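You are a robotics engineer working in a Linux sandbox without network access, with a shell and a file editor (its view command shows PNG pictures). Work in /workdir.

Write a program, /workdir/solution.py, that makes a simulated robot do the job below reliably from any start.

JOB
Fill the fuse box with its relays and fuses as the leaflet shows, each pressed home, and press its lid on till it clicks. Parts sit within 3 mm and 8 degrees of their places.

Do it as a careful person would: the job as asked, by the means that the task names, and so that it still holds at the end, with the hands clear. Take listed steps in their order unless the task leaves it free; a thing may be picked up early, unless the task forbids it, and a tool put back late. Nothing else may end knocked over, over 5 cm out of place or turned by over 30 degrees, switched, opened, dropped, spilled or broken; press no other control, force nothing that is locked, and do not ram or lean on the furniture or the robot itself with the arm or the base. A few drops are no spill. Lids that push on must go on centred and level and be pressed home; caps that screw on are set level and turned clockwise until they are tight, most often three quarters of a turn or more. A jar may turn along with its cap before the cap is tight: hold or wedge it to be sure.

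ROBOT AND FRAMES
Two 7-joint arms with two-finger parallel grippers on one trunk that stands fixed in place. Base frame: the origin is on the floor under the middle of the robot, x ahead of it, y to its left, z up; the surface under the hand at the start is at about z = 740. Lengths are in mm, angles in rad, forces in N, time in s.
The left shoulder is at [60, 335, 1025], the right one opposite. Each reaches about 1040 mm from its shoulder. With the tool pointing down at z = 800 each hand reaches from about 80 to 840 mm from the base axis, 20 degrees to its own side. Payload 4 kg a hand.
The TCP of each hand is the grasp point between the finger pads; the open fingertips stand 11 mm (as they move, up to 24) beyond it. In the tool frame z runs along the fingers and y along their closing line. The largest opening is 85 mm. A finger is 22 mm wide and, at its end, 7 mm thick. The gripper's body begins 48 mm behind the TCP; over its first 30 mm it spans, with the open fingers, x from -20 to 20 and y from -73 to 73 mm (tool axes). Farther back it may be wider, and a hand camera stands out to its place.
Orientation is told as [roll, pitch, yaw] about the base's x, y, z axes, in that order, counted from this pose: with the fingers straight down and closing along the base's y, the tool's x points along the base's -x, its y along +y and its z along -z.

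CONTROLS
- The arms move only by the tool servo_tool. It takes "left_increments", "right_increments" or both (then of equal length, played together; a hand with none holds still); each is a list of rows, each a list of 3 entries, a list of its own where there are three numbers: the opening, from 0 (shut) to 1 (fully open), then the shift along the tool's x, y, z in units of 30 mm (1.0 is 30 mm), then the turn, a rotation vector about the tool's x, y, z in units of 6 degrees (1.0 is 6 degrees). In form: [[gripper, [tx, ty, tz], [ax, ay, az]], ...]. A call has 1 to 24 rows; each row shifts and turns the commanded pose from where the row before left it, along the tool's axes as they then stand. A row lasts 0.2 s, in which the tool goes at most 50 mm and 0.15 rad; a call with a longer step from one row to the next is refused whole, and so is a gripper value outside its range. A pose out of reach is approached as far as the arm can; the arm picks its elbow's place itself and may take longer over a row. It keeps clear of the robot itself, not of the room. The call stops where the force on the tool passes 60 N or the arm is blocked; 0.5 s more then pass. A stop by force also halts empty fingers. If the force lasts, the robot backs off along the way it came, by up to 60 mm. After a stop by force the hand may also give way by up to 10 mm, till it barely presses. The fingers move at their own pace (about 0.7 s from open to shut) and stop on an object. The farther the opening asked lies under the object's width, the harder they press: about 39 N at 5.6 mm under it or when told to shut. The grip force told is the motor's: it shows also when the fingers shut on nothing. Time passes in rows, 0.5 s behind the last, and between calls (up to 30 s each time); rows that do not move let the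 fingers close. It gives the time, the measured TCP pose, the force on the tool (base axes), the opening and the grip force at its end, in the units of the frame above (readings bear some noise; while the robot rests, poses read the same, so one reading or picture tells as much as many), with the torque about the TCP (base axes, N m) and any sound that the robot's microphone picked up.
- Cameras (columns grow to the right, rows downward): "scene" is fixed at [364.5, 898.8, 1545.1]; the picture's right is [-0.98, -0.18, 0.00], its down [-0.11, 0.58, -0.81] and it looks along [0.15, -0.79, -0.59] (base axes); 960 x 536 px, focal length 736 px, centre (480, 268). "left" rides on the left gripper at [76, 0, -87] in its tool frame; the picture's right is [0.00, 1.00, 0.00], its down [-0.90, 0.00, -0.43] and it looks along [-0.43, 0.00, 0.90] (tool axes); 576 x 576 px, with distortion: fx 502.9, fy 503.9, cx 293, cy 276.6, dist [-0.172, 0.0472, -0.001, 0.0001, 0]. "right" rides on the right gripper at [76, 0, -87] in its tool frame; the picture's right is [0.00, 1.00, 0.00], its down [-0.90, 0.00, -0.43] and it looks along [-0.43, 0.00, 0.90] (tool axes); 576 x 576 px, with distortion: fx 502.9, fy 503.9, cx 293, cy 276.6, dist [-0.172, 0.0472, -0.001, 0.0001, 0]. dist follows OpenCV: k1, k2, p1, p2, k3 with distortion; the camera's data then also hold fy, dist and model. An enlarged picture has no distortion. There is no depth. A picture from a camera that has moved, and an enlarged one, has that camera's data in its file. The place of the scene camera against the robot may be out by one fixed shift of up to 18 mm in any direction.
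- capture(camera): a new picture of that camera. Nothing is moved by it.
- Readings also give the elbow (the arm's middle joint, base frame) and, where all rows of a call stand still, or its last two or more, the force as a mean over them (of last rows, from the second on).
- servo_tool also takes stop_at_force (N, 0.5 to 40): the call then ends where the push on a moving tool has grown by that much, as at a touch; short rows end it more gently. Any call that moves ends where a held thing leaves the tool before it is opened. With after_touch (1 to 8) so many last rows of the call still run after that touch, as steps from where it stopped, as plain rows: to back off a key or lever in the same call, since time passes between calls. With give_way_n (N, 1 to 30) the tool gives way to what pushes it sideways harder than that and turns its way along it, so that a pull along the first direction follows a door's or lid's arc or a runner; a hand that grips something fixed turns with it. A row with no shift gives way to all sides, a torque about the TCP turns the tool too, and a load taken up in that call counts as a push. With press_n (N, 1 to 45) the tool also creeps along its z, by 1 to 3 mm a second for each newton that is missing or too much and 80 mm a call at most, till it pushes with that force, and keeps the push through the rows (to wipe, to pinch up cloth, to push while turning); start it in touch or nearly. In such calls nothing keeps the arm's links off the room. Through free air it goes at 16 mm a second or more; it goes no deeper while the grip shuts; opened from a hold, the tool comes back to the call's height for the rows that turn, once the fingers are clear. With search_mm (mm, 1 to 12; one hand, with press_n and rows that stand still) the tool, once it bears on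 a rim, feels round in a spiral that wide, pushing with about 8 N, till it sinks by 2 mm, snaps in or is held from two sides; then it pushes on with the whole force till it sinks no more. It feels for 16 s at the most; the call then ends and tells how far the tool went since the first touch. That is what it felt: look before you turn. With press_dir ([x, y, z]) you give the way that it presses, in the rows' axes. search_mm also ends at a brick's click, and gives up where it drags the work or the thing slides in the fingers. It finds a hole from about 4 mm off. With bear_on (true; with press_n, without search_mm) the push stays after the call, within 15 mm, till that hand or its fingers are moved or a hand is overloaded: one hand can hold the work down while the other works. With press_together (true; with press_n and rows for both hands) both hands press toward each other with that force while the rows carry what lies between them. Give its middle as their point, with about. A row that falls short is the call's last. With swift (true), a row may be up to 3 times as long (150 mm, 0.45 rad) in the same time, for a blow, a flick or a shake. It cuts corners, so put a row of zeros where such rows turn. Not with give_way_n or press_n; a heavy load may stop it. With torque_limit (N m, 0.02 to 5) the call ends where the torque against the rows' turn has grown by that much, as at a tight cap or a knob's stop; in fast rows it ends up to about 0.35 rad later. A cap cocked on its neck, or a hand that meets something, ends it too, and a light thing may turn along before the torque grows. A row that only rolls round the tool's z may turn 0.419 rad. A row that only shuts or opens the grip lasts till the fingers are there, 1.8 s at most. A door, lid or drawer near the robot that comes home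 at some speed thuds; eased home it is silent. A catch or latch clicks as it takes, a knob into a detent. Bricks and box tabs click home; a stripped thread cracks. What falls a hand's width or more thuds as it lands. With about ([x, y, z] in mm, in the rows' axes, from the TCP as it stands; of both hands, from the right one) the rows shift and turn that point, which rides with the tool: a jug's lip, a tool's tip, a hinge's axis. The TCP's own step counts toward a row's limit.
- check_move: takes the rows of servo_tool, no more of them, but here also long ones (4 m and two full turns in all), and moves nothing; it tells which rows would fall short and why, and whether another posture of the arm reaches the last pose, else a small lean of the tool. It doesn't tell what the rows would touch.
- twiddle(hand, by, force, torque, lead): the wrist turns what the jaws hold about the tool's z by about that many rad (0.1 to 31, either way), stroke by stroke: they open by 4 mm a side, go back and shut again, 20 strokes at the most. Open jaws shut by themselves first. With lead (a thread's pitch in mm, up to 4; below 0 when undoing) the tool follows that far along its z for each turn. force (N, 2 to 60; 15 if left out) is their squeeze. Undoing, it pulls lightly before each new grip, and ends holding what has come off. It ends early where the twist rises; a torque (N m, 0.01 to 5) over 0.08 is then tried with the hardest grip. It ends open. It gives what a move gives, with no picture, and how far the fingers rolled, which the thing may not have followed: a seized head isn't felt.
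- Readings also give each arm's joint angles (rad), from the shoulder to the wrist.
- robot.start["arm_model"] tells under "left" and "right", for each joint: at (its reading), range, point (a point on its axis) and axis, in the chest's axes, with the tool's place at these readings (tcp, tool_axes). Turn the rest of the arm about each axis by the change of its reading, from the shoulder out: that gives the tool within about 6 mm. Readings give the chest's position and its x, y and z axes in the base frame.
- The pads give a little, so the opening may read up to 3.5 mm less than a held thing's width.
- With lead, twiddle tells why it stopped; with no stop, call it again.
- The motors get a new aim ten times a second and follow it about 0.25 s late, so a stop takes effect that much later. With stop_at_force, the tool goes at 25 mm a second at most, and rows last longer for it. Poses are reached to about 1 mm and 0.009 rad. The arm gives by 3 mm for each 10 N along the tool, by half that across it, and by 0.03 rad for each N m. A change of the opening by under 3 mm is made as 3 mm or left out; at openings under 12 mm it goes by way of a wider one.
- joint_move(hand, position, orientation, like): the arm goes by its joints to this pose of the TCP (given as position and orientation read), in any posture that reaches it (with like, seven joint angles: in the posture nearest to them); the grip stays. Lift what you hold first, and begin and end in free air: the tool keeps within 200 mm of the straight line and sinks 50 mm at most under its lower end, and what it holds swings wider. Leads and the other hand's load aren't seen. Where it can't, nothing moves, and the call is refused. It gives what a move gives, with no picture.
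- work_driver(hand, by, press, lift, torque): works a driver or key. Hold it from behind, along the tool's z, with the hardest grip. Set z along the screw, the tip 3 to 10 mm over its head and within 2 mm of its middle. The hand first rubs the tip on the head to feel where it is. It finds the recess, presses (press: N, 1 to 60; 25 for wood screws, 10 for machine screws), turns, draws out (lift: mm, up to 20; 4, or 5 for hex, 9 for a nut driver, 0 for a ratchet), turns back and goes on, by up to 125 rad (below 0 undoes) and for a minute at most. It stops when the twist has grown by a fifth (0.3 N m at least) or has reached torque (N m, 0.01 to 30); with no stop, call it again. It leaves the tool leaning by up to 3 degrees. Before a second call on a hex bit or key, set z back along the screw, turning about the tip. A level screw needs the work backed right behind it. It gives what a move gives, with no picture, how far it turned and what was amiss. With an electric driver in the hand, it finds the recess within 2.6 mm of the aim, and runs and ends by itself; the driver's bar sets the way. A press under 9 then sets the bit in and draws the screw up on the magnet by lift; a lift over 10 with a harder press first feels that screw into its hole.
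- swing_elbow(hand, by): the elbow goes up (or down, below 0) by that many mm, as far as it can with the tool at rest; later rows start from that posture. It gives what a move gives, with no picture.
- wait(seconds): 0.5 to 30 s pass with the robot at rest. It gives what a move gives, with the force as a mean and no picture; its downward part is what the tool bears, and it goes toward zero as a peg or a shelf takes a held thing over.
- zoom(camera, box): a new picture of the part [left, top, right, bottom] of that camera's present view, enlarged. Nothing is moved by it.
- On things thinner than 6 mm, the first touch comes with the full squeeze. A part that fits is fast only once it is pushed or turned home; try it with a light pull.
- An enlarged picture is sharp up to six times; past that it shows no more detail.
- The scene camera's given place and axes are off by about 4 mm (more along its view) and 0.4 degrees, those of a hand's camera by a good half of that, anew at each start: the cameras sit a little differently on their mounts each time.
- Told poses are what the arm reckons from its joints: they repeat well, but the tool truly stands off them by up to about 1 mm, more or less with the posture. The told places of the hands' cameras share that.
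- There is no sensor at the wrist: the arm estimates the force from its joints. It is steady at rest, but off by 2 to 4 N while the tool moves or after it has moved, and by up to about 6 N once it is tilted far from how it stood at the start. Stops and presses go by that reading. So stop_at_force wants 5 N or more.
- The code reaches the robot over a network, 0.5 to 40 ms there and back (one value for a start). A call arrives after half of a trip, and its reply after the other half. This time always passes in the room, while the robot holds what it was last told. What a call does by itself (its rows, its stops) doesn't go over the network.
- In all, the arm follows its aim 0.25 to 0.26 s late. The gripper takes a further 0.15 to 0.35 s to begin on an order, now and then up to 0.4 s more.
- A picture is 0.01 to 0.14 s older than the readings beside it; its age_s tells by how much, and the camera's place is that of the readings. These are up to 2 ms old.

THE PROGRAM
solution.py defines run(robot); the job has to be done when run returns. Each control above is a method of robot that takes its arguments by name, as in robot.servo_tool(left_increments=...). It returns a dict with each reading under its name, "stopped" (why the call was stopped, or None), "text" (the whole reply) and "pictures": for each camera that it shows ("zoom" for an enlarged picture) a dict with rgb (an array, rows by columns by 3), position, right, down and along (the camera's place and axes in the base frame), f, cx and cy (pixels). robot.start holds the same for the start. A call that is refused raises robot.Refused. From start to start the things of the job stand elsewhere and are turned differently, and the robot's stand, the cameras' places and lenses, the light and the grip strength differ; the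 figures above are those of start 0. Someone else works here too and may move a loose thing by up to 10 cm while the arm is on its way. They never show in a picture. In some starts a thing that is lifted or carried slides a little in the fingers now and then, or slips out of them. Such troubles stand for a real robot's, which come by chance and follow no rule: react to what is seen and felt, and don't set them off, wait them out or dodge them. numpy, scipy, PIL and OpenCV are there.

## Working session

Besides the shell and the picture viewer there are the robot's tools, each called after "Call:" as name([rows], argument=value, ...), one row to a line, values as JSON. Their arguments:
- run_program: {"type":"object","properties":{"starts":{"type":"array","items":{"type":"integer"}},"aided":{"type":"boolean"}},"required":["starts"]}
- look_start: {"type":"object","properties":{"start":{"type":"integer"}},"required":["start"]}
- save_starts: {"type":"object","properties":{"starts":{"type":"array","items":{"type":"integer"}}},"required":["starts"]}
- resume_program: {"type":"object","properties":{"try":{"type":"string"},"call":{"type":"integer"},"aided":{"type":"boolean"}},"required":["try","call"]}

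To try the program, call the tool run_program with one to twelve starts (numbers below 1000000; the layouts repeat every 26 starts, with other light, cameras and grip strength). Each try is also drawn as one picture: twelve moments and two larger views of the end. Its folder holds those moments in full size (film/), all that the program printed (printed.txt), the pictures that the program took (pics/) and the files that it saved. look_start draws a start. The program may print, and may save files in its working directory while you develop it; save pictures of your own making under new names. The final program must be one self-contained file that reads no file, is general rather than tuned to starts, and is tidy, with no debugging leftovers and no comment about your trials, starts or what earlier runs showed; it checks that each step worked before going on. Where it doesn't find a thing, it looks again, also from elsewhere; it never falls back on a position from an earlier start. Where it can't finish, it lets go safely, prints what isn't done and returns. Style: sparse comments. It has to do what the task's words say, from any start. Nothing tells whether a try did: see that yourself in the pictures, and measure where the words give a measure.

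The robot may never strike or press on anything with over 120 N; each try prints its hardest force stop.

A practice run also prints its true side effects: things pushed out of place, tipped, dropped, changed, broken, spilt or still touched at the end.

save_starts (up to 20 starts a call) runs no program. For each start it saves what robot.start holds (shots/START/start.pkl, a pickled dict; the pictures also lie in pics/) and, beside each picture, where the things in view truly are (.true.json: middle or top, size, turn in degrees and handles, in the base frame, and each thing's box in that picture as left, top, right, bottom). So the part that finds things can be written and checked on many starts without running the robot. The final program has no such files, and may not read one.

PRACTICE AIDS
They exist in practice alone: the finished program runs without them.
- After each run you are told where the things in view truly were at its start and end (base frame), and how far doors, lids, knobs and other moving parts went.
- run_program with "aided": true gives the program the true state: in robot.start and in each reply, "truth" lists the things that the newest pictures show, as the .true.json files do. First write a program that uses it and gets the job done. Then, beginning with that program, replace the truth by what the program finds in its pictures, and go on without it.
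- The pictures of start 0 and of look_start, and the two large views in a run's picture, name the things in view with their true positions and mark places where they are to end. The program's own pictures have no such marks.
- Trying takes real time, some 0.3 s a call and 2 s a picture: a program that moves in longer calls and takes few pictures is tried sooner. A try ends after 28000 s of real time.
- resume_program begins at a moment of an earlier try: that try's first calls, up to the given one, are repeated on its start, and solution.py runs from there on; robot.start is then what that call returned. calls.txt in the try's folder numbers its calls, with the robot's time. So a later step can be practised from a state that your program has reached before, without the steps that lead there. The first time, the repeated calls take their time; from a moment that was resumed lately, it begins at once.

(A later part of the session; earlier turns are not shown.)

Call:
run_program(starts=[133,134,135,136,137,138,139,140,141,142,144,146])

```text
start 133: the program ran to its end; ended at 1682 s after 785 calls; force stops 0; side effects: none; picture: runs/045_start133/film.png
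truly, at the start (base frame, mm): black cube relay middle [734.0, -151.0, 754.0], turned -111.0 degrees; green cube relay middle [735.0, 111.0, 758.0], turned 32.0 degrees; black cube relay middle [760.0, -95.0, 754.0], turned 97.0 degrees; grey cube relay middle [663.0, 78.0, 772.0], turned -90.0 degrees; blue slim relay middle [722.0, 14.0, 754.0], turned 0.0 degrees; brown slim relay middle [710.0, -94.0, 756.0], turned -19.0 degrees; large orange fuse middle [477.0, -87.0, 747.0], turned 122.0 degrees; large red fuse middle [358.0, 94.0, 744.0], turned 160.0 degrees; large green fuse middle [604.0, 96.0, 765.0], turned -90.0 degrees; small red fuse middle [600.0, 190.0, 743.0], turned 38.0 degrees; small blue fuse middle [507.0, 145.0, 751.0], turned 179.0 degrees; small yellow fuse middle [480.0, 76.0, 743.0], turned -158.0 degrees; small white fuse middle [454.0, 80.0, 743.0], turned 121.0 degrees; small red fuse middle [545.0, -70.0, 751.0], turned -139.0 degrees; small purple fuse middle [480.0, 107.0, 743.0], turned 75.0 degrees; small blue fuse middle [447.0, 8.0, 743.0], turned -4.0 degrees
truly, at the end (base frame, mm): black cube relay middle [642.0, -124.0, 791.0], turned -90.0 degrees; green cube relay middle [642.0, -168.0, 791.0], turned -91.0 degrees; black cube relay middle [642.0, -212.0, 791.0], turned -91.0 degrees; grey cube relay middle [642.0, -256.0, 791.0], turned -90.0 degrees; blue slim relay middle [599.0, -114.0, 791.0], turned -90.0 degrees; brown slim relay middle [599.0, -266.0, 791.0], turned -90.0 degrees; large orange fuse middle [599.0, -150.0, 784.0], turned -90.0 degrees; large green fuse middle [599.0, -230.0, 784.0], turned -90.0 degrees; small red fuse middle [560.0, -115.0, 784.0], turned 90.0 degrees; small blue fuse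 middle [559.0, -265.0, 784.0], turned 90.0 degrees; small yellow fuse middle [559.0, -165.0, 784.0], turned 90.0 degrees; small white fuse middle [559.0, -190.0, 784.0], turned 90.0 degrees; small red fuse middle [560.0, -215.0, 784.0], turned 90.0 degrees; small purple fuse middle [559.0, -240.0, 784.0], turned 90.0 degrees; small blue fuse middle [559.0, -140.0, 784.0], turned 90.0 degrees; fuse box lid middle [599.0, -190.0, 802.0], turned -90.0 degrees

start 134: the program ran to its end; ended at 1940 s after 946 calls; force stops 0; side effects: none; picture: runs/045_start134/film.png
truly, at the start (base frame, mm): black cube relay middle [737.0, -45.0, 754.0], turned 143.0 degrees; green cube relay middle [708.0, 46.0, 762.0], turned -9.0 degrees; black cube relay middle [744.0, -128.0, 758.0], turned 95.0 degrees; grey cube relay middle [667.0, 188.0, 756.0], turned 101.0 degrees; blue slim relay middle [704.0, -22.0, 756.0], turned 29.0 degrees; brown slim relay middle [645.0, -63.0, 756.0], turned -173.0 degrees; large orange fuse middle [502.0, 145.0, 752.0], turned -154.0 degrees; large red fuse middle [500.0, -13.0, 752.0], turned 15.0 degrees; large green fuse middle [446.0, -122.0, 744.0], turned 128.0 degrees; small red fuse middle [603.0, 57.0, 757.0], turned -3.0 degrees; small blue fuse middle [454.0, 127.0, 743.0], turned -80.0 degrees; small yellow fuse middle [511.0, -56.0, 751.0], turned -142.0 degrees; small white fuse middle [497.0, 88.0, 751.0], turned 35.0 degrees; small red fuse middle [451.0, 31.0, 743.0], turned -9.0 degrees; small purple fuse middle [486.0, 19.0, 749.0], turned 174.0 degrees; small blue fuse middle [517.0, 183.0, 743.0], turned 48.0 degrees
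truly, at the end (base frame, mm): black cube relay middle [642.0, -123.0, 791.0], turned -91.0 degrees; grey cube relay middle [642.0, -255.0, 791.0], turned -91.0 degrees; blue slim relay middle [599.0, -113.0, 791.0], turned -90.0 degrees; brown slim relay middle [599.0, -265.0, 791.0], turned -90.0 degrees; large orange fuse middle [599.0, -149.0, 784.0], turned -90.0 degrees; large red fuse middle [599.0, -189.0, 784.0], turned 90.0 degrees; small red fuse middle [560.0, -114.0, 784.0], turned 90.0 degrees; small blue fuse middle [560.0, -264.0, 784.0], turned 90.0 degrees; small white fuse middle [560.0, -189.0, 784.0], turned 90.0 degrees; small red fuse middle [560.0, -214.0, 784.0], turned -90.0 degrees; small purple fuse middle [561.0, -239.0, 784.0], turned -90.0 degrees; small blue fuse middle [560.0, -139.0, 784.0], turned 90.0 degrees; fuse box lid middle [599.0, -189.0, 802.0], turned -90.0 degrees; label feeder middle [626.0, 560.0, 777.0], turned -90.0 degrees; open fuse box middle [605.0, -189.0, 766.0], turned -90.0 degrees; blue kit board middle [605.0, -190.0, 752.0], turned -90.0 degrees

start 135: the program ran to its end; ended at 2037 s after 995 calls; force stops 0; side effects: none; picture: runs/045_start135/film.png
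truly, at the start (base frame, mm): black cube relay middle [781.0, -154.0, 758.0], turned -2.0 degrees; green cube relay middle [701.0, 206.0, 758.0], turned 146.0 degrees; black cube relay middle [803.0, -57.0, 754.0], turned 31.0 degrees; grey cube relay middle [754.0, 113.0, 762.0], turned 12.0 degrees; blue slim relay middle [678.0, -65.0, 756.0], turned -104.0 degrees; brown slim relay middle [655.0, 16.0, 772.0], turned -90.0 degrees; large orange fuse middle [437.0, 76.0, 744.0], turned -89.0 degrees; large red fuse middle [552.0, 36.0, 752.0], turned 3.0 degrees; large green fuse middle [583.0, -68.0, 752.0], turned 102.0 degrees; small red fuse middle [499.0, -53.0, 743.0], turned -1.0 degrees; small blue fuse middle [595.0, 181.0, 743.0], turned 31.0 degrees; small yellow fuse middle [564.0, -9.0, 751.0], turned -14.0 degrees; small white fuse middle [551.0, 155.0, 751.0], turned 157.0 degrees; small red fuse middle [688.0, 177.0, 743.0], turned -136.0 degrees; small purple fuse middle [620.0, 186.0, 743.0], turned -152.0 degrees; small blue fuse middle [503.0, 23.0, 743.0], turned 148.0 degrees
truly, at the end (base frame, mm): green cube relay middle [692.0, -168.0, 791.0], turned -90.0 degrees; black cube relay middle [693.0, -124.0, 791.0], turned -90.0 degrees; grey cube relay middle [693.0, -256.0, 791.0], turned -89.0 degrees; brown slim relay middle [649.0, -266.0, 791.0], turned -90.0 degrees; large orange fuse middle [650.0, -149.0, 784.0], turned -90.0 degrees; large red fuse middle [649.0, -189.0, 784.0], turned -90.0 degrees; large green fuse middle [649.0, -229.0, 784.0], turned 90.0 degrees; small red fuse middle [611.0, -115.0, 784.0], turned -90.0 degrees; small blue fuse middle [611.0, -265.0, 784.0], turned -90.0 degrees; small yellow fuse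 middle [610.0, -165.0, 784.0], turned -90.0 degrees; small white fuse middle [611.0, -190.0, 784.0], turned 90.0 degrees; small red fuse middle [611.0, -215.0, 784.0], turned 90.0 degrees; small purple fuse middle [610.0, -240.0, 784.0], turned -90.0 degrees; small blue fuse middle [610.0, -140.0, 784.0], turned -90.0 degrees; fuse box lid middle [649.0, -190.0, 802.0], turned -90.0 degrees; label feeder middle [676.0, 560.0, 777.0], turned -90.0 degrees

start 136: the program ran to its end; ended at 1753 s after 860 calls; force stops 0; side effects: none; picture: runs/045_start136/film.png
truly, at the start (base frame, mm): black cube relay middle [798.0, 81.0, 754.0], turned -148.0 degrees; green cube relay middle [792.0, 137.0, 754.0], turned -152.0 degrees; black cube relay middle [794.0, -85.0, 754.0], turned 37.0 degrees; grey cube relay middle [713.0, 128.0, 772.0], turned -90.0 degrees; blue slim relay middle [759.0, -164.0, 756.0], turned -4.0 degrees; brown slim relay middle [795.0, -26.0, 748.0], turned 39.0 degrees; large orange fuse middle [621.0, 222.0, 747.0], turned -179.0 degrees; large red fuse middle [688.0, 234.0, 744.0], turned -126.0 degrees; large green fuse middle [399.0, 124.0, 744.0], turned -11.0 degrees; small red fuse middle [535.0, 31.0, 753.0], turned 112.0 degrees; small blue fuse middle [526.0, 80.0, 743.0], turned -133.0 degrees; small yellow fuse middle [548.0, 51.0, 751.0], turned 24.0 degrees; small white fuse middle [504.0, 92.0, 743.0], turned 126.0 degrees; small red fuse middle [560.0, 130.0, 751.0], turned 143.0 degrees; small purple fuse middle [567.0, 223.0, 746.0], turned 60.0 degrees; small blue fuse middle [535.0, -32.0, 743.0], turned -82.0 degrees
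truly, at the end (base frame, mm): black cube relay middle [693.0, -162.0, 791.0], turned -90.0 degrees; green cube relay middle [693.0, -117.0, 791.0], turned -91.0 degrees; grey cube relay middle [693.0, -206.0, 791.0], turned -89.0 degrees; large orange fuse middle [650.0, -99.0, 784.0], turned -90.0 degrees; large red fuse middle [650.0, -139.0, 784.0], turned 90.0 degrees; large green fuse middle [650.0, -179.0, 784.0], turned -90.0 degrees; small red fuse middle [612.0, -165.0, 784.0], turned 90.0 degrees; small blue fuse middle [611.0, -215.0, 784.0], turned 90.0 degrees; small yellow fuse middle [612.0, -115.0, 784.0], turned 90.0 degrees; small white fuse middle [611.0, -140.0, 784.0], turned -90.0 degrees; small red fuse middle [612.0, -65.0, 784.0], turned 90.0 degrees; small purple fuse middle [611.0, -190.0, 784.0], turned 90.0 degrees; fuse box lid middle [650.0, -140.0, 802.0], turned -90.0 degrees; return label middle [650.0, 610.0, 815.0], turned -90.0 degrees; label feeder middle [676.0, 610.0, 777.0], turned -90.0 degrees; open fuse box middle [656.0, -140.0, 766.0], turned -90.0 degrees

start 137: the program ran to its end; ended at 1810 s after 868 calls; force stops 0; side effects: none; picture: runs/045_start137/film.png
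truly, at the start (base frame, mm): black cube relay middle [712.0, 50.0, 762.0], turned 14.0 degrees; green cube relay middle [722.0, 171.0, 760.0], turned 0.0 degrees; black cube relay middle [748.0, -69.0, 754.0], turned 34.0 degrees; grey cube relay middle [718.0, 248.0, 762.0], turned -18.0 degrees; blue slim relay middle [707.0, -20.0, 756.0], turned 5.0 degrees; brown slim relay middle [730.0, 95.0, 748.0], turned 100.0 degrees; large orange fuse middle [495.0, 108.0, 754.0], turned -93.0 degrees; large red fuse middle [473.0, 218.0, 746.0], turned 53.0 degrees; large green fuse middle [635.0, 280.0, 747.0], turned -136.0 degrees; small red fuse middle [503.0, 242.0, 751.0], turned -99.0 degrees; small blue fuse middle [550.0, 281.0, 743.0], turned 167.0 degrees; small yellow fuse middle [479.0, -43.0, 743.0], turned -99.0 degrees; small white fuse middle [474.0, 137.0, 743.0], turned -43.0 degrees; small red fuse middle [468.0, -25.0, 743.0], turned 93.0 degrees; small purple fuse middle [590.0, 279.0, 743.0], turned -74.0 degrees; small blue fuse middle [506.0, 294.0, 743.0], turned 59.0 degrees
truly, at the end (base frame, mm): black cube relay middle [643.0, -112.0, 791.0], turned -90.0 degrees; green cube relay middle [642.0, -68.0, 791.0], turned -90.0 degrees; grey cube relay middle [643.0, -156.0, 791.0], turned -90.0 degrees; large orange fuse middle [600.0, -49.0, 784.0], turned 90.0 degrees; large red fuse middle [600.0, -89.0, 784.0], turned 90.0 degrees; large green fuse middle [600.0, -129.0, 784.0], turned 90.0 degrees; small red fuse middle [561.0, -115.0, 784.0], turned 90.0 degrees; small blue fuse middle [561.0, -165.0, 784.0], turned -90.0 degrees; small white fuse middle [561.0, -90.0, 784.0], turned 90.0 degrees; small purple fuse middle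 [560.0, -140.0, 784.0], turned 90.0 degrees; small blue fuse middle [561.0, -40.0, 784.0], turned 90.0 degrees; fuse box lid middle [600.0, -90.0, 802.0], turned -90.0 degrees; return label middle [600.0, 660.0, 815.0], turned -90.0 degrees; label feeder middle [626.0, 660.0, 777.0], turned -90.0 degrees; open fuse box middle [606.0, -90.0, 766.0], turned -90.0 degrees; blue t-shirt middle [758.0, -591.0, 784.0], its own corners (two of the hem, then the upper outer ends) [[750.0, -498.0, 743.0], [777.0, -602.0, 742.0], [629.0, -511.0, 752.0], [818.0, -523.0, 741.0]], the middle of its top edge [726.0, -702.0, 744.0], 12% lying open

start 138: the program ran to its end; ended at 1699 s after 828 calls; force stops 0; side effects: none; picture: runs/045_start138/film.png
truly, at the start (base frame, mm): black cube relay middle [683.0, 34.0, 762.0], turned -60.0 degrees; green cube relay middle [713.0, 228.0, 772.0], turned -90.0 degrees; black cube relay middle [793.0, 130.0, 754.0], turned -132.0 degrees; grey cube relay middle [775.0, 242.0, 760.0], turned 9.0 degrees; blue slim relay middle [809.0, 64.0, 748.0], turned 84.0 degrees; brown slim relay middle [801.0, -31.0, 748.0], turned 79.0 degrees; large orange fuse middle [529.0, 43.0, 747.0], turned -23.0 degrees; large red fuse middle [595.0, 283.0, 747.0], turned -132.0 degrees; large green fuse middle [539.0, 173.0, 750.0], turned -177.0 degrees; small red fuse middle [535.0, 203.0, 746.0], turned -45.0 degrees; small blue fuse middle [511.0, 275.0, 743.0], turned -48.0 degrees; small yellow fuse middle [551.0, 239.0, 751.0], turned 174.0 degrees; small white fuse middle [539.0, -44.0, 747.0], turned -180.0 degrees; small red fuse middle [503.0, -4.0, 743.0], turned -54.0 degrees; small purple fuse middle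 [565.0, 115.0, 751.0], turned 93.0 degrees; small blue fuse middle [654.0, 236.0, 759.0], turned -1.0 degrees
truly, at the end (base frame, mm): black cube relay middle [693.0, -111.0, 791.0], turned -90.0 degrees; green cube relay middle [693.0, -67.0, 791.0], turned -89.0 degrees; black cube relay middle [693.0, -23.0, 791.0], turned -90.0 degrees; grey cube relay middle [693.0, -155.0, 791.0], turned -89.0 degrees; brown slim relay middle [650.0, -165.0, 791.0], turned -90.0 degrees; large orange fuse middle [650.0, -49.0, 784.0], turned -90.0 degrees; large red fuse middle [650.0, -89.0, 784.0], turned 90.0 degrees; large green fuse middle [650.0, -129.0, 784.0], turned -90.0 degrees; small red fuse middle [611.0, -114.0, 784.0], turned 90.0 degrees; small blue fuse middle [612.0, -39.0, 784.0], turned 90.0 degrees; small yellow fuse middle [611.0, -64.0, 784.0], turned 90.0 degrees; small purple fuse middle [611.0, -139.0, 784.0], turned -90.0 degrees; small blue fuse middle [611.0, -164.0, 784.0], turned 90.0 degrees; fuse box lid middle [650.0, -89.0, 802.0], turned -90.0 degrees; open fuse box middle [656.0, -89.0, 766.0], turned -90.0 degrees

start 139: the program ran to its end; ended at 1581 s after 778 calls; force stops 0; side effects: none; picture: runs/045_start139/film.png
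truly, at the start (base frame, mm): black cube relay middle [741.0, 98.0, 754.0], turned 16.0 degrees; green cube relay middle [730.0, 213.0, 756.0], turned 16.0 degrees; black cube relay middle [737.0, -64.0, 754.0], turned 97.0 degrees; grey cube relay middle [660.0, 278.0, 756.0], turned 87.0 degrees; blue slim relay middle [741.0, -19.0, 748.0], turned 92.0 degrees; brown slim relay middle [700.0, 123.0, 756.0], turned -86.0 degrees; large orange fuse middle [526.0, 274.0, 750.0], turned -101.0 degrees; large red fuse middle [581.0, 281.0, 748.0], turned -45.0 degrees; large green fuse middle [394.0, 70.0, 744.0], turned 36.0 degrees; small red fuse middle [449.0, 45.0, 743.0], turned -145.0 degrees; small blue fuse middle [626.0, 281.0, 743.0], turned 61.0 degrees; small yellow fuse middle [467.0, 234.0, 743.0], turned -64.0 degrees; small white fuse middle [453.0, 267.0, 743.0], turned -39.0 degrees; small red fuse middle [504.0, 180.0, 751.0], turned -144.0 degrees; small purple fuse middle [510.0, 138.0, 751.0], turned 25.0 degrees; small blue fuse middle [466.0, 76.0, 743.0], turned -143.0 degrees
truly, at the end (base frame, mm): black cube relay middle [643.0, -24.0, 791.0], turned -90.0 degrees; green cube relay middle [643.0, -68.0, 791.0], turned -90.0 degrees; black cube relay middle [643.0, -112.0, 791.0], turned -90.0 degrees; grey cube relay middle [643.0, -156.0, 791.0], turned -91.0 degrees; blue slim relay middle [600.0, -14.0, 791.0], turned -90.0 degrees; brown slim relay middle [599.0, -166.0, 791.0], turned -90.0 degrees; large orange fuse middle [600.0, -49.0, 784.0], turned -90.0 degrees; large red fuse middle [600.0, -89.0, 784.0], turned 90.0 degrees; large green fuse middle [600.0, -129.0, 784.0], turned -90.0 degrees; small red fuse middle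 [561.0, -15.0, 784.0], turned -90.0 degrees; small blue fuse middle [560.0, -165.0, 784.0], turned 90.0 degrees; small yellow fuse middle [561.0, -65.0, 784.0], turned 90.0 degrees; small white fuse middle [560.0, -90.0, 784.0], turned 90.0 degrees; small red fuse middle [561.0, -115.0, 784.0], turned -90.0 degrees; small purple fuse middle [561.0, -140.0, 784.0], turned -90.0 degrees; small blue fuse middle [561.0, -40.0, 784.0], turned 90.0 degrees

start 140: the program ran to its end; ended at 1820 s after 844 calls; force stops 0; side effects: none; picture: runs/045_start140/film.png
truly, at the start (base frame, mm): black cube relay middle [713.0, 128.0, 772.0], turned -90.0 degrees; green cube relay middle [768.0, 149.0, 762.0], turned 0.0 degrees; black cube relay middle [796.0, -3.0, 754.0], turned 82.0 degrees; grey cube relay middle [713.0, 178.0, 772.0], turned -90.0 degrees; blue slim relay middle [767.0, 57.0, 756.0], turned 0.0 degrees; brown slim relay middle [790.0, -56.0, 748.0], turned -71.0 degrees; large orange fuse middle [451.0, 123.0, 744.0], turned -148.0 degrees; large red fuse middle [551.0, 178.0, 752.0], turned -14.0 degrees; large green fuse middle [630.0, 288.0, 744.0], turned -60.0 degrees; small red fuse middle [513.0, 290.0, 743.0], turned -102.0 degrees; small blue fuse middle [522.0, 150.0, 743.0], turned 21.0 degrees; small yellow fuse middle [499.0, -16.0, 743.0], turned -150.0 degrees; small white fuse middle [655.0, 228.0, 768.0], turned 43.0 degrees; small red fuse middle [549.0, -28.0, 751.0], turned 164.0 degrees; small purple fuse middle [515.0, 85.0, 743.0], turned 111.0 degrees; small blue fuse middle [553.0, 81.0, 751.0], turned -2.0 degrees
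truly, at the end (base frame, mm): black cube relay middle [692.0, -113.0, 792.0], turned -90.0 degrees; blue slim relay middle [649.0, -14.0, 791.0], turned -90.0 degrees; large orange fuse middle [649.0, -50.0, 784.0], turned 90.0 degrees; large red fuse middle [649.0, -90.0, 784.0], turned 90.0 degrees; large green fuse middle [649.0, -131.0, 784.0], turned 90.0 degrees; small red fuse middle [610.0, -115.0, 784.0], turned 90.0 degrees; small blue fuse middle [610.0, -40.0, 784.0], turned -90.0 degrees; small white fuse middle [611.0, -90.0, 784.0], turned 90.0 degrees; fuse box lid middle [649.0, -90.0, 802.0], turned -90.0 degrees; return label middle [650.0, 660.0, 815.0], turned -90.0 degrees; label feeder middle [676.0, 660.0, 777.0], turned -90.0 degrees; open fuse box middle [655.0, -90.0, 766.0], turned -90.0 degrees

start 141: the program ran to its end; ended at 1605 s after 825 calls; force stops 0; side effects: none; picture: runs/045_start141/film.png
truly, at the start (base frame, mm): black cube relay middle [718.0, 21.0, 762.0], turned -11.0 degrees; green cube relay middle [663.0, 228.0, 772.0], turned -90.0 degrees; black cube relay middle [757.0, -145.0, 754.0], turned -100.0 degrees; grey cube relay middle [710.0, 193.0, 762.0], turned 3.0 degrees; blue slim relay middle [729.0, 87.0, 748.0], turned 130.0 degrees; brown slim relay middle [729.0, -30.0, 748.0], turned -90.0 degrees; large orange fuse middle [491.0, 176.0, 752.0], turned 78.0 degrees; large red fuse middle [396.0, 14.0, 744.0], turned 34.0 degrees; large green fuse middle [340.0, 164.0, 744.0], turned -15.0 degrees; small red fuse middle [454.0, 165.0, 743.0], turned -2.0 degrees; small blue fuse middle [507.0, 69.0, 751.0], turned 48.0 degrees; small yellow fuse middle [458.0,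 255.0, 743.0], turned -4.0 degrees; small white fuse middle [460.0, -14.0, 743.0], turned -46.0 degrees; small red fuse middle [476.0, 14.0, 743.0], turned -129.0 degrees; small purple fuse middle [511.0, 245.0, 751.0], turned 156.0 degrees; small blue fuse middle [529.0, 278.0, 743.0], turned 98.0 degrees
truly, at the end (base frame, mm): green cube relay middle [642.0, -68.0, 791.0], turned -90.0 degrees; grey cube relay middle [643.0, -156.0, 791.0], turned -90.0 degrees; blue slim relay middle [599.0, -14.0, 791.0], turned -90.0 degrees; brown slim relay middle [600.0, -166.0, 791.0], turned -90.0 degrees; large orange fuse middle [599.0, -49.0, 784.0], turned 90.0 degrees; large green fuse middle [600.0, -130.0, 784.0], turned -90.0 degrees; small red fuse middle [561.0, -115.0, 784.0], turned 90.0 degrees; small blue fuse middle [560.0, -165.0, 784.0], turned 90.0 degrees; small yellow fuse middle [561.0, -65.0, 784.0], turned 90.0 degrees; small red fuse middle [560.0, -15.0, 784.0], turned 90.0 degrees; small purple fuse middle [561.0, -140.0, 784.0], turned 90.0 degrees; small blue fuse middle [561.0, -40.0, 784.0], turned 90.0 degrees; fuse box lid middle [599.0, -90.0, 802.0], turned -90.0 degrees; open fuse box middle [605.0, -90.0, 766.0], turned -90.0 degrees

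start 142: the program ran to its end; ended at 2122 s after 1048 calls; force stops 0; side effects: none; picture: runs/045_start142/film.png
truly, at the start (base frame, mm): black cube relay middle [663.0, 78.0, 772.0], turned -90.0 degrees; green cube relay middle [745.0, 109.0, 754.0], turned -156.0 degrees; black cube relay middle [728.0, 44.0, 759.0], turned 0.0 degrees; grey cube relay middle [717.0, 242.0, 754.0], turned 51.0 degrees; blue slim relay middle [714.0, -254.0, 756.0], turned 18.0 degrees; brown slim relay middle [718.0, -56.0, 756.0], turned 20.0 degrees; large orange fuse middle [460.0, 213.0, 744.0], turned 2.0 degrees; large red fuse middle [604.0, 184.0, 765.0], turned -90.0 degrees; large green fuse middle [437.0, 74.0, 744.0], turned 84.0 degrees; small red fuse middle [553.0, -8.0, 751.0], turned 23.0 degrees; small blue fuse middle [509.0, 95.0, 751.0], turned 111.0 degrees; small yellow fuse middle [486.0, 54.0, 746.0], turned 137.0 degrees; small white fuse middle [448.0, 162.0, 743.0], turned -1.0 degrees; small red fuse middle [499.0, 166.0, 751.0], turned 155.0 degrees; small purple fuse middle [625.0, 235.0, 743.0], turned -40.0 degrees; small blue fuse middle [537.0, 231.0, 743.0], turned 0.0 degrees
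truly, at the end (base frame, mm): black cube relay middle [643.0, -161.0, 792.0], turned -89.0 degrees; green cube relay middle [642.0, -118.0, 791.0], turned -90.0 degrees; grey cube relay middle [643.0, -206.0, 791.0], turned -91.0 degrees; brown slim relay middle [600.0, -216.0, 791.0], turned -90.0 degrees; large orange fuse middle [599.0, -99.0, 784.0], turned 90.0 degrees; large red fuse middle [599.0, -141.0, 784.0], turned 90.0 degrees; large green fuse middle [600.0, -179.0, 784.0], turned -90.0 degrees; small red fuse middle [559.0, -65.0, 784.0], turned 90.0 degrees; small blue fuse middle [561.0, -215.0, 784.0], turned -90.0 degrees; small yellow fuse middle [561.0, -115.0, 784.0], turned 90.0 degrees; small white fuse middle [560.0, -140.0, 784.0], turned 90.0 degrees; small red fuse middle [561.0, -165.0, 784.0], turned 90.0 degrees; small purple fuse middle [561.0, -190.0, 784.0], turned -90.0 degrees; small blue fuse middle [560.0, -90.0, 784.0], turned 90.0 degrees; fuse box lid middle [599.0, -140.0, 802.0], turned -90.0 degrees; return label middle [600.0, 610.0, 815.0], turned -90.0 degrees

start 144: the program ran to its end; ended at 1745 s after 824 calls; force stops 0; side effects: none; picture: runs/045_start144/film.png
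truly, at the start (base frame, mm): black cube relay middle [663.0, -22.0, 772.0], turned -90.0 degrees; green cube relay middle [725.0, 59.0, 759.0], turned 0.0 degrees; black cube relay middle [742.0, -116.0, 754.0], turned -106.0 degrees; grey cube relay middle [663.0, 28.0, 772.0], turned -90.0 degrees; blue slim relay middle [727.0, -349.0, 751.0], turned -20.0 degrees; brown slim relay middle [710.0, -230.0, 756.0], turned 4.0 degrees; large orange fuse middle [511.0, -108.0, 752.0], turned -157.0 degrees; large red fuse middle [630.0, 131.0, 748.0], turned 31.0 degrees; large green fuse middle [434.0, -99.0, 744.0], turned -84.0 degrees; small red fuse middle [590.0, -114.0, 751.0], turned -53.0 degrees; small blue fuse middle [500.0, -174.0, 751.0], turned 177.0 degrees; small yellow fuse middle [588.0, 121.0, 746.0], turned 108.0 degrees; small white fuse middle [501.0, -74.0, 751.0], turned -155.0 degrees; small red fuse middle [492.0, 24.0, 749.0], turned -180.0 degrees; small purple fuse middle [473.0, -6.0, 743.0], turned 55.0 degrees; small blue fuse middle [458.0, 121.0, 743.0], turned -37.0 degrees
truly, at the end (base frame, mm): green cube relay middle [642.0, -218.0, 791.0], turned -90.0 degrees; grey cube relay middle [643.0, -306.0, 791.0], turned -90.0 degrees; large orange fuse middle [599.0, -200.0, 784.0], turned -90.0 degrees; large red fuse middle [600.0, -239.0, 784.0], turned -90.0 degrees; large green fuse middle [600.0, -280.0, 784.0], turned 90.0 degrees; small red fuse middle [560.0, -165.0, 784.0], turned 90.0 degrees; small yellow fuse middle [561.0, -215.0, 784.0], turned -90.0 degrees; small white fuse middle [561.0, -240.0, 784.0], turned 90.0 degrees; small red fuse middle [561.0, -265.0, 784.0], turned 90.0 degrees; small purple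 fuse middle [560.0, -290.0, 784.0], turned 90.0 degrees; small blue fuse middle [561.0, -190.0, 785.0], turned -90.0 degrees; fuse box lid middle [600.0, -240.0, 802.0], turned -90.0 degrees; return label middle [600.0, 510.0, 815.0], turned -90.0 degrees; label feeder middle [626.0, 510.0, 777.0], turned -90.0 degrees; open fuse box middle [606.0, -240.0, 766.0], turned -90.0 degrees; blue kit board middle [605.0, -240.0, 752.0], turned -90.0 degrees

start 146: the program ran to its end; ended at 2008 s after 971 calls; force stops 0; side effects: none; picture: runs/045_start146/film.png
truly, at the start (base frame, mm): black cube relay middle [791.0, -26.0, 754.0], turned 57.0 degrees; green cube relay middle [713.0, 128.0, 772.0], turned -90.0 degrees; black cube relay middle [794.0, 30.0, 754.0], turned 10.0 degrees; grey cube relay middle [763.0, 110.0, 762.0], turned -20.0 degrees; blue slim relay middle [655.0, -24.0, 772.0], turned -90.0 degrees; brown slim relay middle [795.0, -122.0, 748.0], turned -146.0 degrees; large orange fuse middle [476.0, -152.0, 744.0], turned 125.0 degrees; large red fuse middle [553.0, 47.0, 752.0], turned 31.0 degrees; large green fuse middle [490.0, -67.0, 744.0], turned 57.0 degrees; small red fuse middle [555.0, -27.0, 751.0], turned -108.0 degrees; small blue fuse middle [647.0, -68.0, 751.0], turned 142.0 degrees; small yellow fuse middle [589.0, 179.0, 743.0], turned 54.0 degrees; small white fuse middle [547.0, 177.0, 743.0], turned -115.0 degrees; small red fuse middle [535.0, 16.0, 743.0], turned -69.0 degrees; small purple fuse middle [501.0, 66.0, 743.0], turned -93.0 degrees; small blue fuse middle [652.0, 184.0, 743.0], turned -143.0 degrees
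truly, at the end (base frame, mm): black cube relay middle [693.0, -212.0, 791.0], turned -91.0 degrees; green cube relay middle [692.0, -168.0, 791.0], turned -90.0 degrees; black cube relay middle [692.0, -124.0, 791.0], turned -91.0 degrees; grey cube relay middle [693.0, -256.0, 791.0], turned -91.0 degrees; blue slim relay middle [649.0, -114.0, 791.0], turned -90.0 degrees; large orange fuse middle [649.0, -149.0, 784.0], turned -90.0 degrees; large red fuse middle [649.0, -190.0, 784.0], turned 90.0 degrees; large green fuse middle [650.0, -230.0, 784.0], turned 90.0 degrees; small red fuse middle [611.0, -215.0, 784.0], turned 90.0 degrees; small blue fuse middle [611.0, -265.0, 784.0], turned 90.0 degrees; small yellow fuse middle [611.0, -165.0, 784.0], turned 90.0 degrees; small white fuse middle [610.0, -190.0, 784.0], turned -90.0 degrees; small red fuse middle [610.0, -115.0, 784.0], turned -90.0 degrees; small purple fuse middle [611.0, -240.0, 784.0], turned -90.0 degrees; small blue fuse middle [610.0, -140.0, 784.0], turned -90.0 degrees; fuse box lid middle [649.0, -190.0, 802.0], turned -90.0 degrees
```

```bash
cd /workdir; for d in runs/045_*; do echo "== $d $(cat $d/printed.txt | head -2 | cut -c1-100) $(tail -1 $d/debug.txt)"; grep -E "TROUBLE|thud|BUG|travel stopped" $d/debug.txt | cut -c1-110; done
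```

```text
== runs/045_start133  END 1681.8 cpu 116.605532127 rss 296
== runs/045_start134  END 1940.4 cpu 148.182604199 rss 293
  TROUBLE the fingers did not close on the green large fuse 854.8 
  TROUBLE the fingers did not close on the red small fuse 1595.0 
  TROUBLE the red small fuse does not come along 1617.4 
  TROUBLE the fingers did not close on the red small fuse 1639.8 
   travel stopped right stopped in row 24 (right hand): the held thing left the tool; the commanded pose is no
  TROUBLE the red small fuse has slipped out of the fingers 1761.2 
== runs/045_start135  END 2036.7 cpu 140.188782929 rss 296
   travel stopped left stopped in row 3 (left hand): the held thing left the tool; the commanded pose is now t
  TROUBLE the dark green cube relay has slipped out of the fingers 263.4 
  TROUBLE the orange large fuse is no longer where it was 705.6 
    heard thud 1352.0
   travel stopped right stopped in row 6 (right hand): the held thing left the tool; the commanded pose is now
  TROUBLE the yellow small fuse has slipped out of the fingers 1352.0 
    heard thud 1419.9
   travel stopped left stopped in row 15 (left hand): the held thing left the tool; the commanded pose is now 
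  TROUBLE the yellow small fuse has slipped out of the fingers 1419.9 
  TROUBLE the fingers did not close on the blue small fuse 1736.0 
  TROUBLE the fingers did not close on the blue small fuse 1752.6 
== runs/045_start136  END 1753.0 cpu 128.805519095 rss 291
  TROUBLE the black cube relay is no longer where it was 184.9 
== runs/045_start137  END 1809.6 cpu 150.440519667 rss 295
== runs/045_start138  END 1698.9 cpu 115.048344714 rss 297
== runs/045_start139  END 1580.9 cpu 91.427848071 rss 295
== runs/045_start140  END 1819.8 cpu 106.711477431 rss 292
  TROUBLE the dark green cube relay is no longer where it was 214.2 
  TROUBLE the brown slim relay did not go in 758.2 
  TROUBLE the fingers did not close on the blue small fuse 1665.6 
== runs/045_start141  END 1605.1 cpu 97.913847871 rss 292
   travel stopped right stopped in row 9 (right hand): the held thing left the tool; the commanded pose is now
  TROUBLE the purple small fuse has slipped out of the fingers 1218.5 
== runs/045_start142  END 2122.2 cpu 173.653458578 rss 295
    heard thud 245.2
   travel stopped right stopped in row 4 (right hand): the held thing left the tool; the commanded pose is now
  TROUBLE the dark green cube relay has slipped out of the fingers 245.2 
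    heard thud 974.8
   travel stopped right stopped in row 23 (right hand): the held thing left the tool; the commanded pose is no
  TROUBLE the red small fuse has slipped out of the fingers 974.8 
   travel stopped right stopped in row 8 (right hand): the held thing left the tool; the commanded pose is now
  TROUBLE the red small fuse has slipped out of the fingers 1079.4 
    heard thud 1236.5
   travel stopped left stopped in row 16 (left hand): the held thing left the tool; the commanded pose is now 
  TROUBLE the purple small fuse has slipped out of the fingers 1236.5 
   travel stopped right stopped in row 8 (right hand): the held thing left the tool; the commanded pose is now
  TROUBLE the blue small fuse has slipped out of the fingers 1606.7 
   travel stopped right stopped in row 11 (right hand): the held thing left the tool; the commanded pose is no
  TROUBLE the blue small fuse has slipped out of the fingers 1836.3 
== runs/045_start144  END 1745.1 cpu 106.23344087 rss 291
  TROUBLE the blue small fuse does not click 992.8 
== runs/045_start146  END 2007.6 cpu 162.313241772 rss 296
  TROUBLE the blue small fuse has slipped out of the fingers 1305.5 
    heard thud 1418.3
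   travel stopped left stopped in row 4 (left hand): the held thing left the tool; the commanded pose is now t
  TROUBLE the blue small fuse has slipped out of the fingers 1418.3 
    heard thud 1578.1
   travel stopped right stopped in row 8 (right hand): the held thing left the tool; the commanded pose is now
  TROUBLE the blue small fuse has slipped out of the fingers 1578.1 
   travel stopped left stopped in row 12 (left hand): the held thing left the tool; the commanded pose is now 
  TROUBLE the red small fuse has slipped out of the fingers 1723.6 
```

View /workdir/runs/045_start139/film.png

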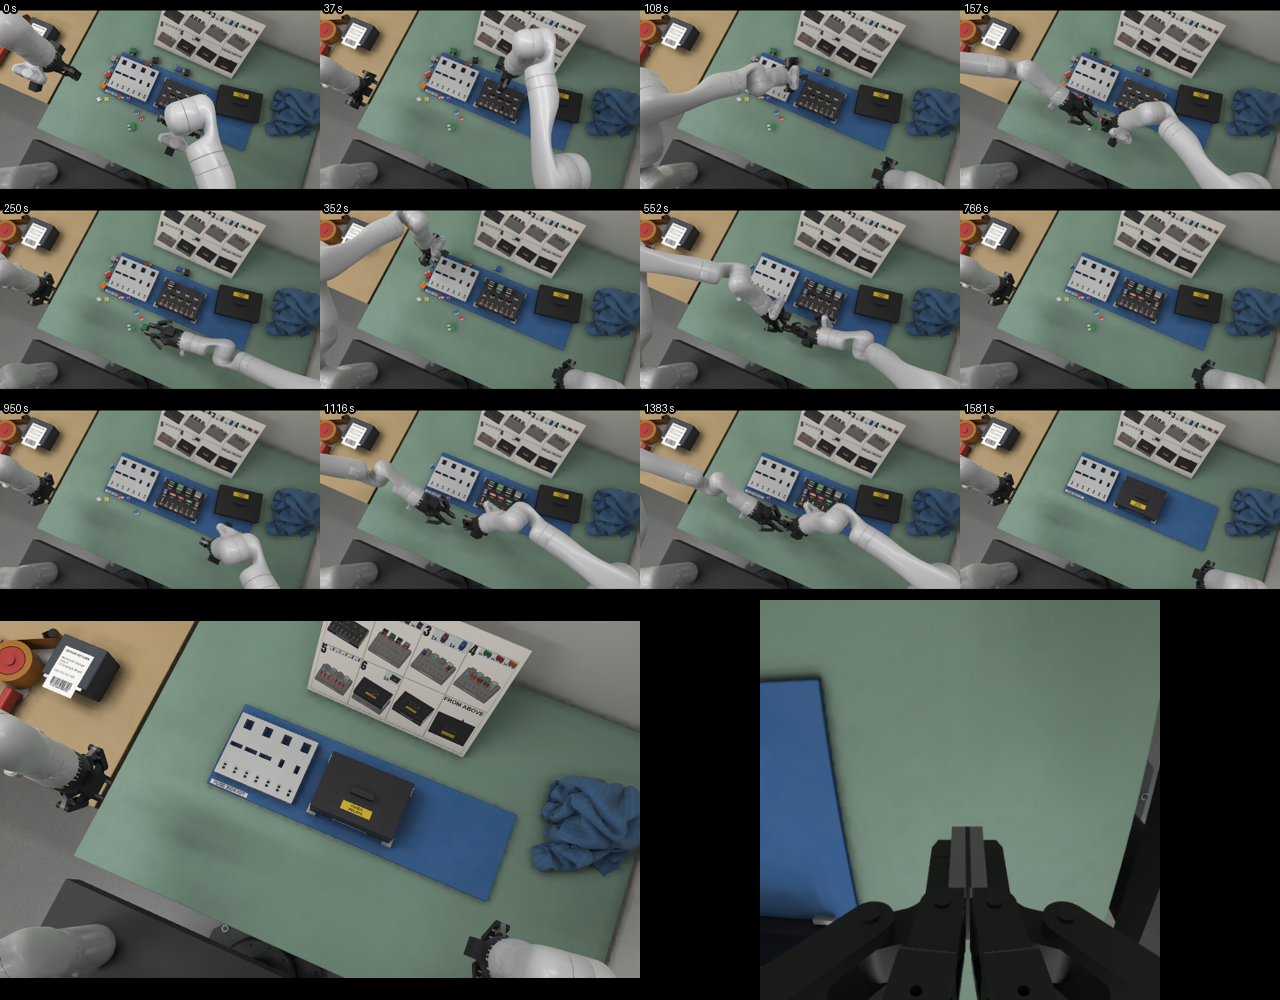

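```bash
cd /workdir; for r in 028 029 030 031 032 033; do echo "=== $r"; cat runs/${r}_start28/printed.txt | cut -c1-200 | head -24; diff <(sed -n '/^def _run/,$p' runs/${r}_start28/solution.py) /dev/null | head -0; done; sed -n '/^def _run(/,$p' runs/033_start28/solution.py | head -60; ls dev
```

```text
=== 028
Not done: black cube relay, dark green cube relay, black cube relay, grey cube relay, blue slim relay, brown slim relay, orange large fuse, red large fuse, green large fuse, red small fuse, blue small
=== 029
=== 030
=== 031
=== 032
=== 033
all.sh
ba0.py
base0.py
base1.py
brief.sh
c1.py
cal.py
dbg.py
e1.py
e10.py
e2.py
e3.py
e4.py
e5.py
e6.py
e7.py
e8.py
e9.py
ed.py
fin.py
g1.py
g2.py
ins.sh
j1.py
k1.py
lib.py
lidmk.sh
m1.py
m2.py
main.py
mk.sh
obs0.pkl
own1.py
p1.py
q1.py
q2.py
q3.py
r1.py
r2.py
rv.py
s1.py
sheet.py
snap.py
sol0.pkl
stub.py
t_lid.py
t_res.py
t_stuck.py
t_sunk.py
t_survey.py
truth.py
unused.py
```

```bash
cd /workdir; cat dev/t_stuck.py dev/t_sunk.py; for r in 029 030 031 032 033; do echo "=== $r"; grep -v -E "free |candidates|^found|^calib|^box" runs/${r}_start28/debug.txt | cut -c1-170 | head -30; done
```

```text
def work(self):
    self.survey(); sc=self.scene; part=sc.parts[14]; rows=[]
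    pick=self.choose(part,[]); arm,final=pick.arm,part.pose@pick.hold.tool
    DEBUG('pick',arm.name,pick.hold.width,pick.hold.bite,(sc.kit.inverse()@part.pose).p)
    self.grasp(arm,part,final,Z,pick)
    def snap(tag):
        c=arm.pose(Z*24); v=arm.look(c,24); im=dbg_crop(v,c,23,260,[],[]); cv2.putText(im,tag+f" w{arm.width}",(2,14),0,.5,(255,0,0),1); rows.append(im)
        DEBUG('   T',tag,'w',arm.width,'g',arm.read('grip_force'),'at',arm.pose.p-final.p,'F',arm.read('ft_force'),self.rig.state['stopped'])
    snap('shut')
    for k in range(3): self.rig.call('wait',seconds=0.5); DEBUG('   T wait',arm.pose.p-final.p,arm.read('ft_force'))
    for k in range(1,9):
        arm.play([final+np.array([0,-3*k,0.5])]*3); snap(f'y{3*k}')
    for k in range(1,4):
        arm.play([final+np.array([0,-24,4*k])]*3); snap(f'z{4*k}')
    cv2.imwrite('stuck.jpg',np.vstack([np.hstack(rows[i:i+6]) for i in (0,6)])[...,::-1])
Job.work=work
def work(self):
    self.survey(); sc=self.scene
    part=min((p for p in sc.parts if p.kind is SMALL and p.pose),key=lambda p:abs((sc.kit.inverse()@p.pose).p[0]-6)+abs((sc.kit.inverse()@p.pose).p[2]+23))
    arm=self.rig.left; self.park(self.rig.right); rows=[]
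    def snap(tag):
        c=arm.pose(Z*21); v=arm.look(c,20); im=dbg_crop(v,c,19,320,[],[]); cv2.putText(im,tag+f" w{arm.width} g{arm.read('grip_force')}",(2,14),0,.5,(255,0,0),1); rows[-1].append(im)
        DEBUG('   ',tag,'w',arm.width,'g',arm.read('grip_force'),'at',arm.pose.p-final.p,'F',arm.read('ft_force'),self.rig.state['stopped'])
    for axis,deeper,under in ((0,1.5,1.2),(0,1.5,2.5),(0,0.5,1.2),(1,1.5,1.2)):
        for again in range(2):
            cl=part.pose.R[:,axis]*[1,1,0]; Rs=[frame(-Z,np.cross(s*cl,-Z)) for s in(1,-1)]
            R=min(Rs,key=lambda R:effort(arm,Pose(part.pose.p,R).back(30))+degrees_between(R,arm.pose.R)/400); w=2*SMALL.half[axis]
            final=Pose(np.r_[part.pose(Z*5)[:2],sc.kit.p[2]+HOLDER_LEVEL+0.3],R).back(tip_reach(w))
            if not again: self.study(arm,part,final)
        DEBUG('TEST',axis,deeper,under,'top',round(max(part.pose(SMALL.hull)[:,2])-sc.kit.p[2]-HOLDER_LEVEL,1),(sc.kit.inverse()@part.pose).p,(sc.kit.inverse()@part.pose).R[:,2]); rows.append([])
        arm.opening=w+8; self.travel(arm,final+32*Z); arm.grip(arm.opening); arm.move(final+8*Z,step=6)
        arm.move(final+-deeper*Z,step=2); snap('down')
        arm.grip(w+2.2); snap('near')
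        arm.grip(w-under); snap('shut')
        arm.move(final+3*Z,step=1); snap('up3')
        arm.move(final+10*Z,step=2); snap('up10')
        arm.move(final+1*Z,step=2)
        arm.grip(w+8); arm.move(final+35*Z)
        cv2.imwrite('sunk.jpg',np.vstack([np.hstack(r) for r in rows])[...,::-1])
Job.work=work
=== 029
   T shut w 5.3 g 30.9 at [-0.03 -0.29 -3.28] F [-0.8, 1.6, -11.4] M [1.99, 0.48, 0.27] 
   T a6 w 5.6 g 29.4 at [-0.03 -2.39 -3.18] F [-0.1, -1.3, -8.1] M [1.82, 0.52, 0.32] 
   T a12 w 5.6 g 29.7 at [ 0.97 -4.29  1.72] F [-7.2, 9.3, 2.2] M [-2.32, -0.37, 0.02] 
   T a18 w 0.0 g 24.9 at [ 3.27 -8.29  5.82] F [-0.9, 1.0, -1.2] M [-0.04, -0.18, 0.01] stopped in row 2 (right hand): the held thing left the tool; the comma
=== 030
   T shut w 18.8 g 30.5 at [ 0.67 -0.39  0.59] F [-2.0, 1.9, 0.7] M [-1.83, -2.03, -0.01] 
   T x2 w 18.8 g 30.0 at [1.07 0.11 0.29] F [-9.6, 2.5, 3.9] M [-0.73, -0.65, 0.13] 
   T x4 w 19.1 g 31.7 at [ 1.57  0.21 -0.01] F [-4.4, -3.3, 1.4] M [-1.58, 0.1, 0.26] 
   T x6 w 19.1 g 30.9 at [ 1.77  1.11 -1.41] F [-10.2, 1.1, -2.4] M [-1.09, -1.45, 0.07] 
   T x8 w 19.1 g 32.5 at [ 2.97  0.71 -1.81] F [-12.7, -6.5, 12.8] M [-1.28, -0.98, 0.05] 
   T x10 w 19.1 g 32.9 at [ 3.47  1.21 -2.01] F [-7.6, -6.1, -4.4] M [-1.39, -0.36, 0.19] 
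   T x12 w 19.1 g 31.7 at [ 4.57  2.01 -1.91] F [-14.0, -5.9, 0.9] M [2.0, 0.7, 0.04] 
   T x14 w 19.1 g 32.1 at [ 5.37  2.61 -2.11] F [-10.7, -8.9, -0.8] M [0.67, 2.83, 0.04] 
   T x16 w 19.1 g 29.7 at [ 7.07  2.51 -2.71] F [-18.1, -4.9, -3.2] M [0.25, -3.19, -0.03] 
   T x18 w 19.1 g 30.0 at [ 8.27  4.11 -2.31] F [-12.6, -7.4, 3.6] M [-1.12, -0.49, 0.21] 
   T x20 w 19.1 g 31.3 at [10.97  3.01 -2.51] F [-14.0, -5.4, -1.2] M [1.36, 0.96, 0.14] 
   T up w 19.1 g 33.2 at [13.37  1.11  2.09] F [-4.9, 4.6, 7.3] M [-1.48, 0.22, 0.32] stopped in row 4 (right hand): the force on the tool changed by as muc
=== 031
   T shut w 5.3 g 24.1 at [ 0.37 -0.09 -2.28] F [-1.1, -1.0, -1.8] M [0.18, -0.39, -0.04] 
   T tw8 w 6.9 g 29.8 at [0.07 0.01 0.22] F [4.5, -6.7, -2.8] M [-1.52, -0.64, -0.47] 
   T tw16 w 8.9 g 30.3 at [-0.83 -1.29  0.62] F [-0.6, -3.6, -1.2] M [-0.59, -0.01, -0.53] 
   T tw25 w 9.9 g 30.9 at [-2.33 -3.09 -0.28] F [-7.0, -4.5, -1.4] M [-0.38, -0.01, -0.38] 
   T tw35 w 10.9 g 31.1 at [-3.63 -5.49 -1.28] F [-8.5, -9.7, 0.7] M [-0.22, 0.41, -0.35] 
   T tw45 w 9.9 g 30.5 at [-4.53 -8.09 -1.48] F [-12.4, -15.0, -2.2] M [0.34, 0.47, -0.21] 
   T tw30 w 8.2 g 31.3 at [-5.03 -6.29 -1.28] F [-12.0, -14.0, -1.1] M [-0.2, 0.38, -0.3] 
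   T tw15 w 6.9 g 31.0 at [-3.03 -3.19 -0.38] F [-8.1, -2.8, -1.4] M [-1.21, 0.15, -0.36] 
   T tw0 w 5.3 g 30.8 at [-0.43 -0.89  0.72] F [-2.6, -0.4, -2.3] M [-1.28, -0.36, 0.39] 
   T tw-15 w 7.9 g 30.8 at [-3.23  0.71  0.52] F [-8.3, 2.7, -2.7] M [1.09, 0.8, 0.39] 
   T tw-30 w 6.3 g 31.9 at [-8.43  1.81 -0.68] F [-11.7, -5.4, -2.3] M [0.72, 0.46, 0.15] 
   T tw-45 w 0.0 g 24.9 at [-6.73 10.41  7.92] F [-1.3, 0.9, -1.5] M [-0.05, -0.29, 0.02] stopped in row 3 (right hand): the held thing left the tool; the comma
=== 032
   T shut w 19.1 g 33.0 at [ 0.87 -0.29  0.79] F [6.1, 0.6, -1.2] M [-0.74, -1.77, 0.02] 
   T up3 w 19.1 g 32.9 at [-0.63 -1.69  3.19] F [-5.5, 5.3, 4.6] M [-1.43, 1.85, 0.26] 
   T up6 w 19.1 g 31.4 at [-0.93 -0.29  6.59] F [1.7, -3.2, -13.6] M [3.6, 1.07, 0.17] 
   T up8 w 0.0 g 22.1 at [-0.43  1.31 10.69] F [1.0, 1.6, -1.6] M [-0.19, 0.04, 0.12] stopped in row 8 (right hand): the held thing left the tool; the comma
=== 033
   T shut w 5.3 g 30.6 at [ 0.17 -0.39 -0.88] F [-2.1, -0.2, 0.8] M [-1.49, -0.6, 0.02] 
   T y3 w 5.3 g 30.8 at [-0.93 -0.89 -0.58] F [2.4, 1.4, -4.0] M [1.45, 0.85, 0.51] 
   T y6 w 5.3 g 30.9 at [-1.53 -1.99 -0.88] F [1.2, 2.4, -4.1] M [-0.92, -0.63, 0.27] 
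   T y9 w 5.0 g 28.1 at [-2.03 -4.49 -0.68] F [-1.8, 8.3, -0.4] M [-1.32, -0.83, 0.43] 
   T y12 w 5.3 g 29.9 at [-1.83 -7.79 -0.88] F [-2.1, 7.8, -4.8] M [1.02, 0.5, 0.54] 
   T y15 w 5.3 g 31.3 at [-1.93 -9.89 -0.88] F [-2.9, 12.5, -2.1] M [-1.73, -0.57, 0.24] 
   T y18 w 5.3 g 30.0 at [ -2.83 -11.59  -0.48] F [-0.8, 7.2, -6.1] M [1.37, 0.43, 0.41] 
   T y21 w 5.3 g 29.9 at [ -2.83 -14.59   0.02] F [-4.4, 11.3, -1.0] M [-0.89, -0.31, 0.26] 
   T y24 w 5.3 g 30.7 at [ -2.73 -16.79  -0.38] F [-4.1, 13.6, -3.2] M [0.03, -0.02, 0.47] 
   T y27 w 5.3 g 27.6 at [ -3.03 -19.79   0.52] F [-1.9, 6.2, -3.0] M [1.78, 0.65, 0.37] 
   T y30 w 5.3 g 28.9 at [ -3.03 -22.69  -0.08] F [-4.0, 10.4, -2.5] M [0.96, 0.04, 0.2] 
   T y33 w 5.3 g 30.9 at [ -2.73 -25.59  -0.18] F [-3.6, 11.5, -2.0] M [-0.67, -0.29, 0.18] 
   T y36 w 5.3 g 31.9 at [ -2.63 -28.39   0.32] F [-5.0, 13.6, -3.6] M [0.83, 0.22, 0.25] 
   T up w 0.0 g 25.3 at [  0.37 -35.59  16.62] F [-0.5, 1.0, -2.7] M [-0.1, -0.1, 0.01] stopped in row 7 (right hand): the held thing left the tool; the comma
```

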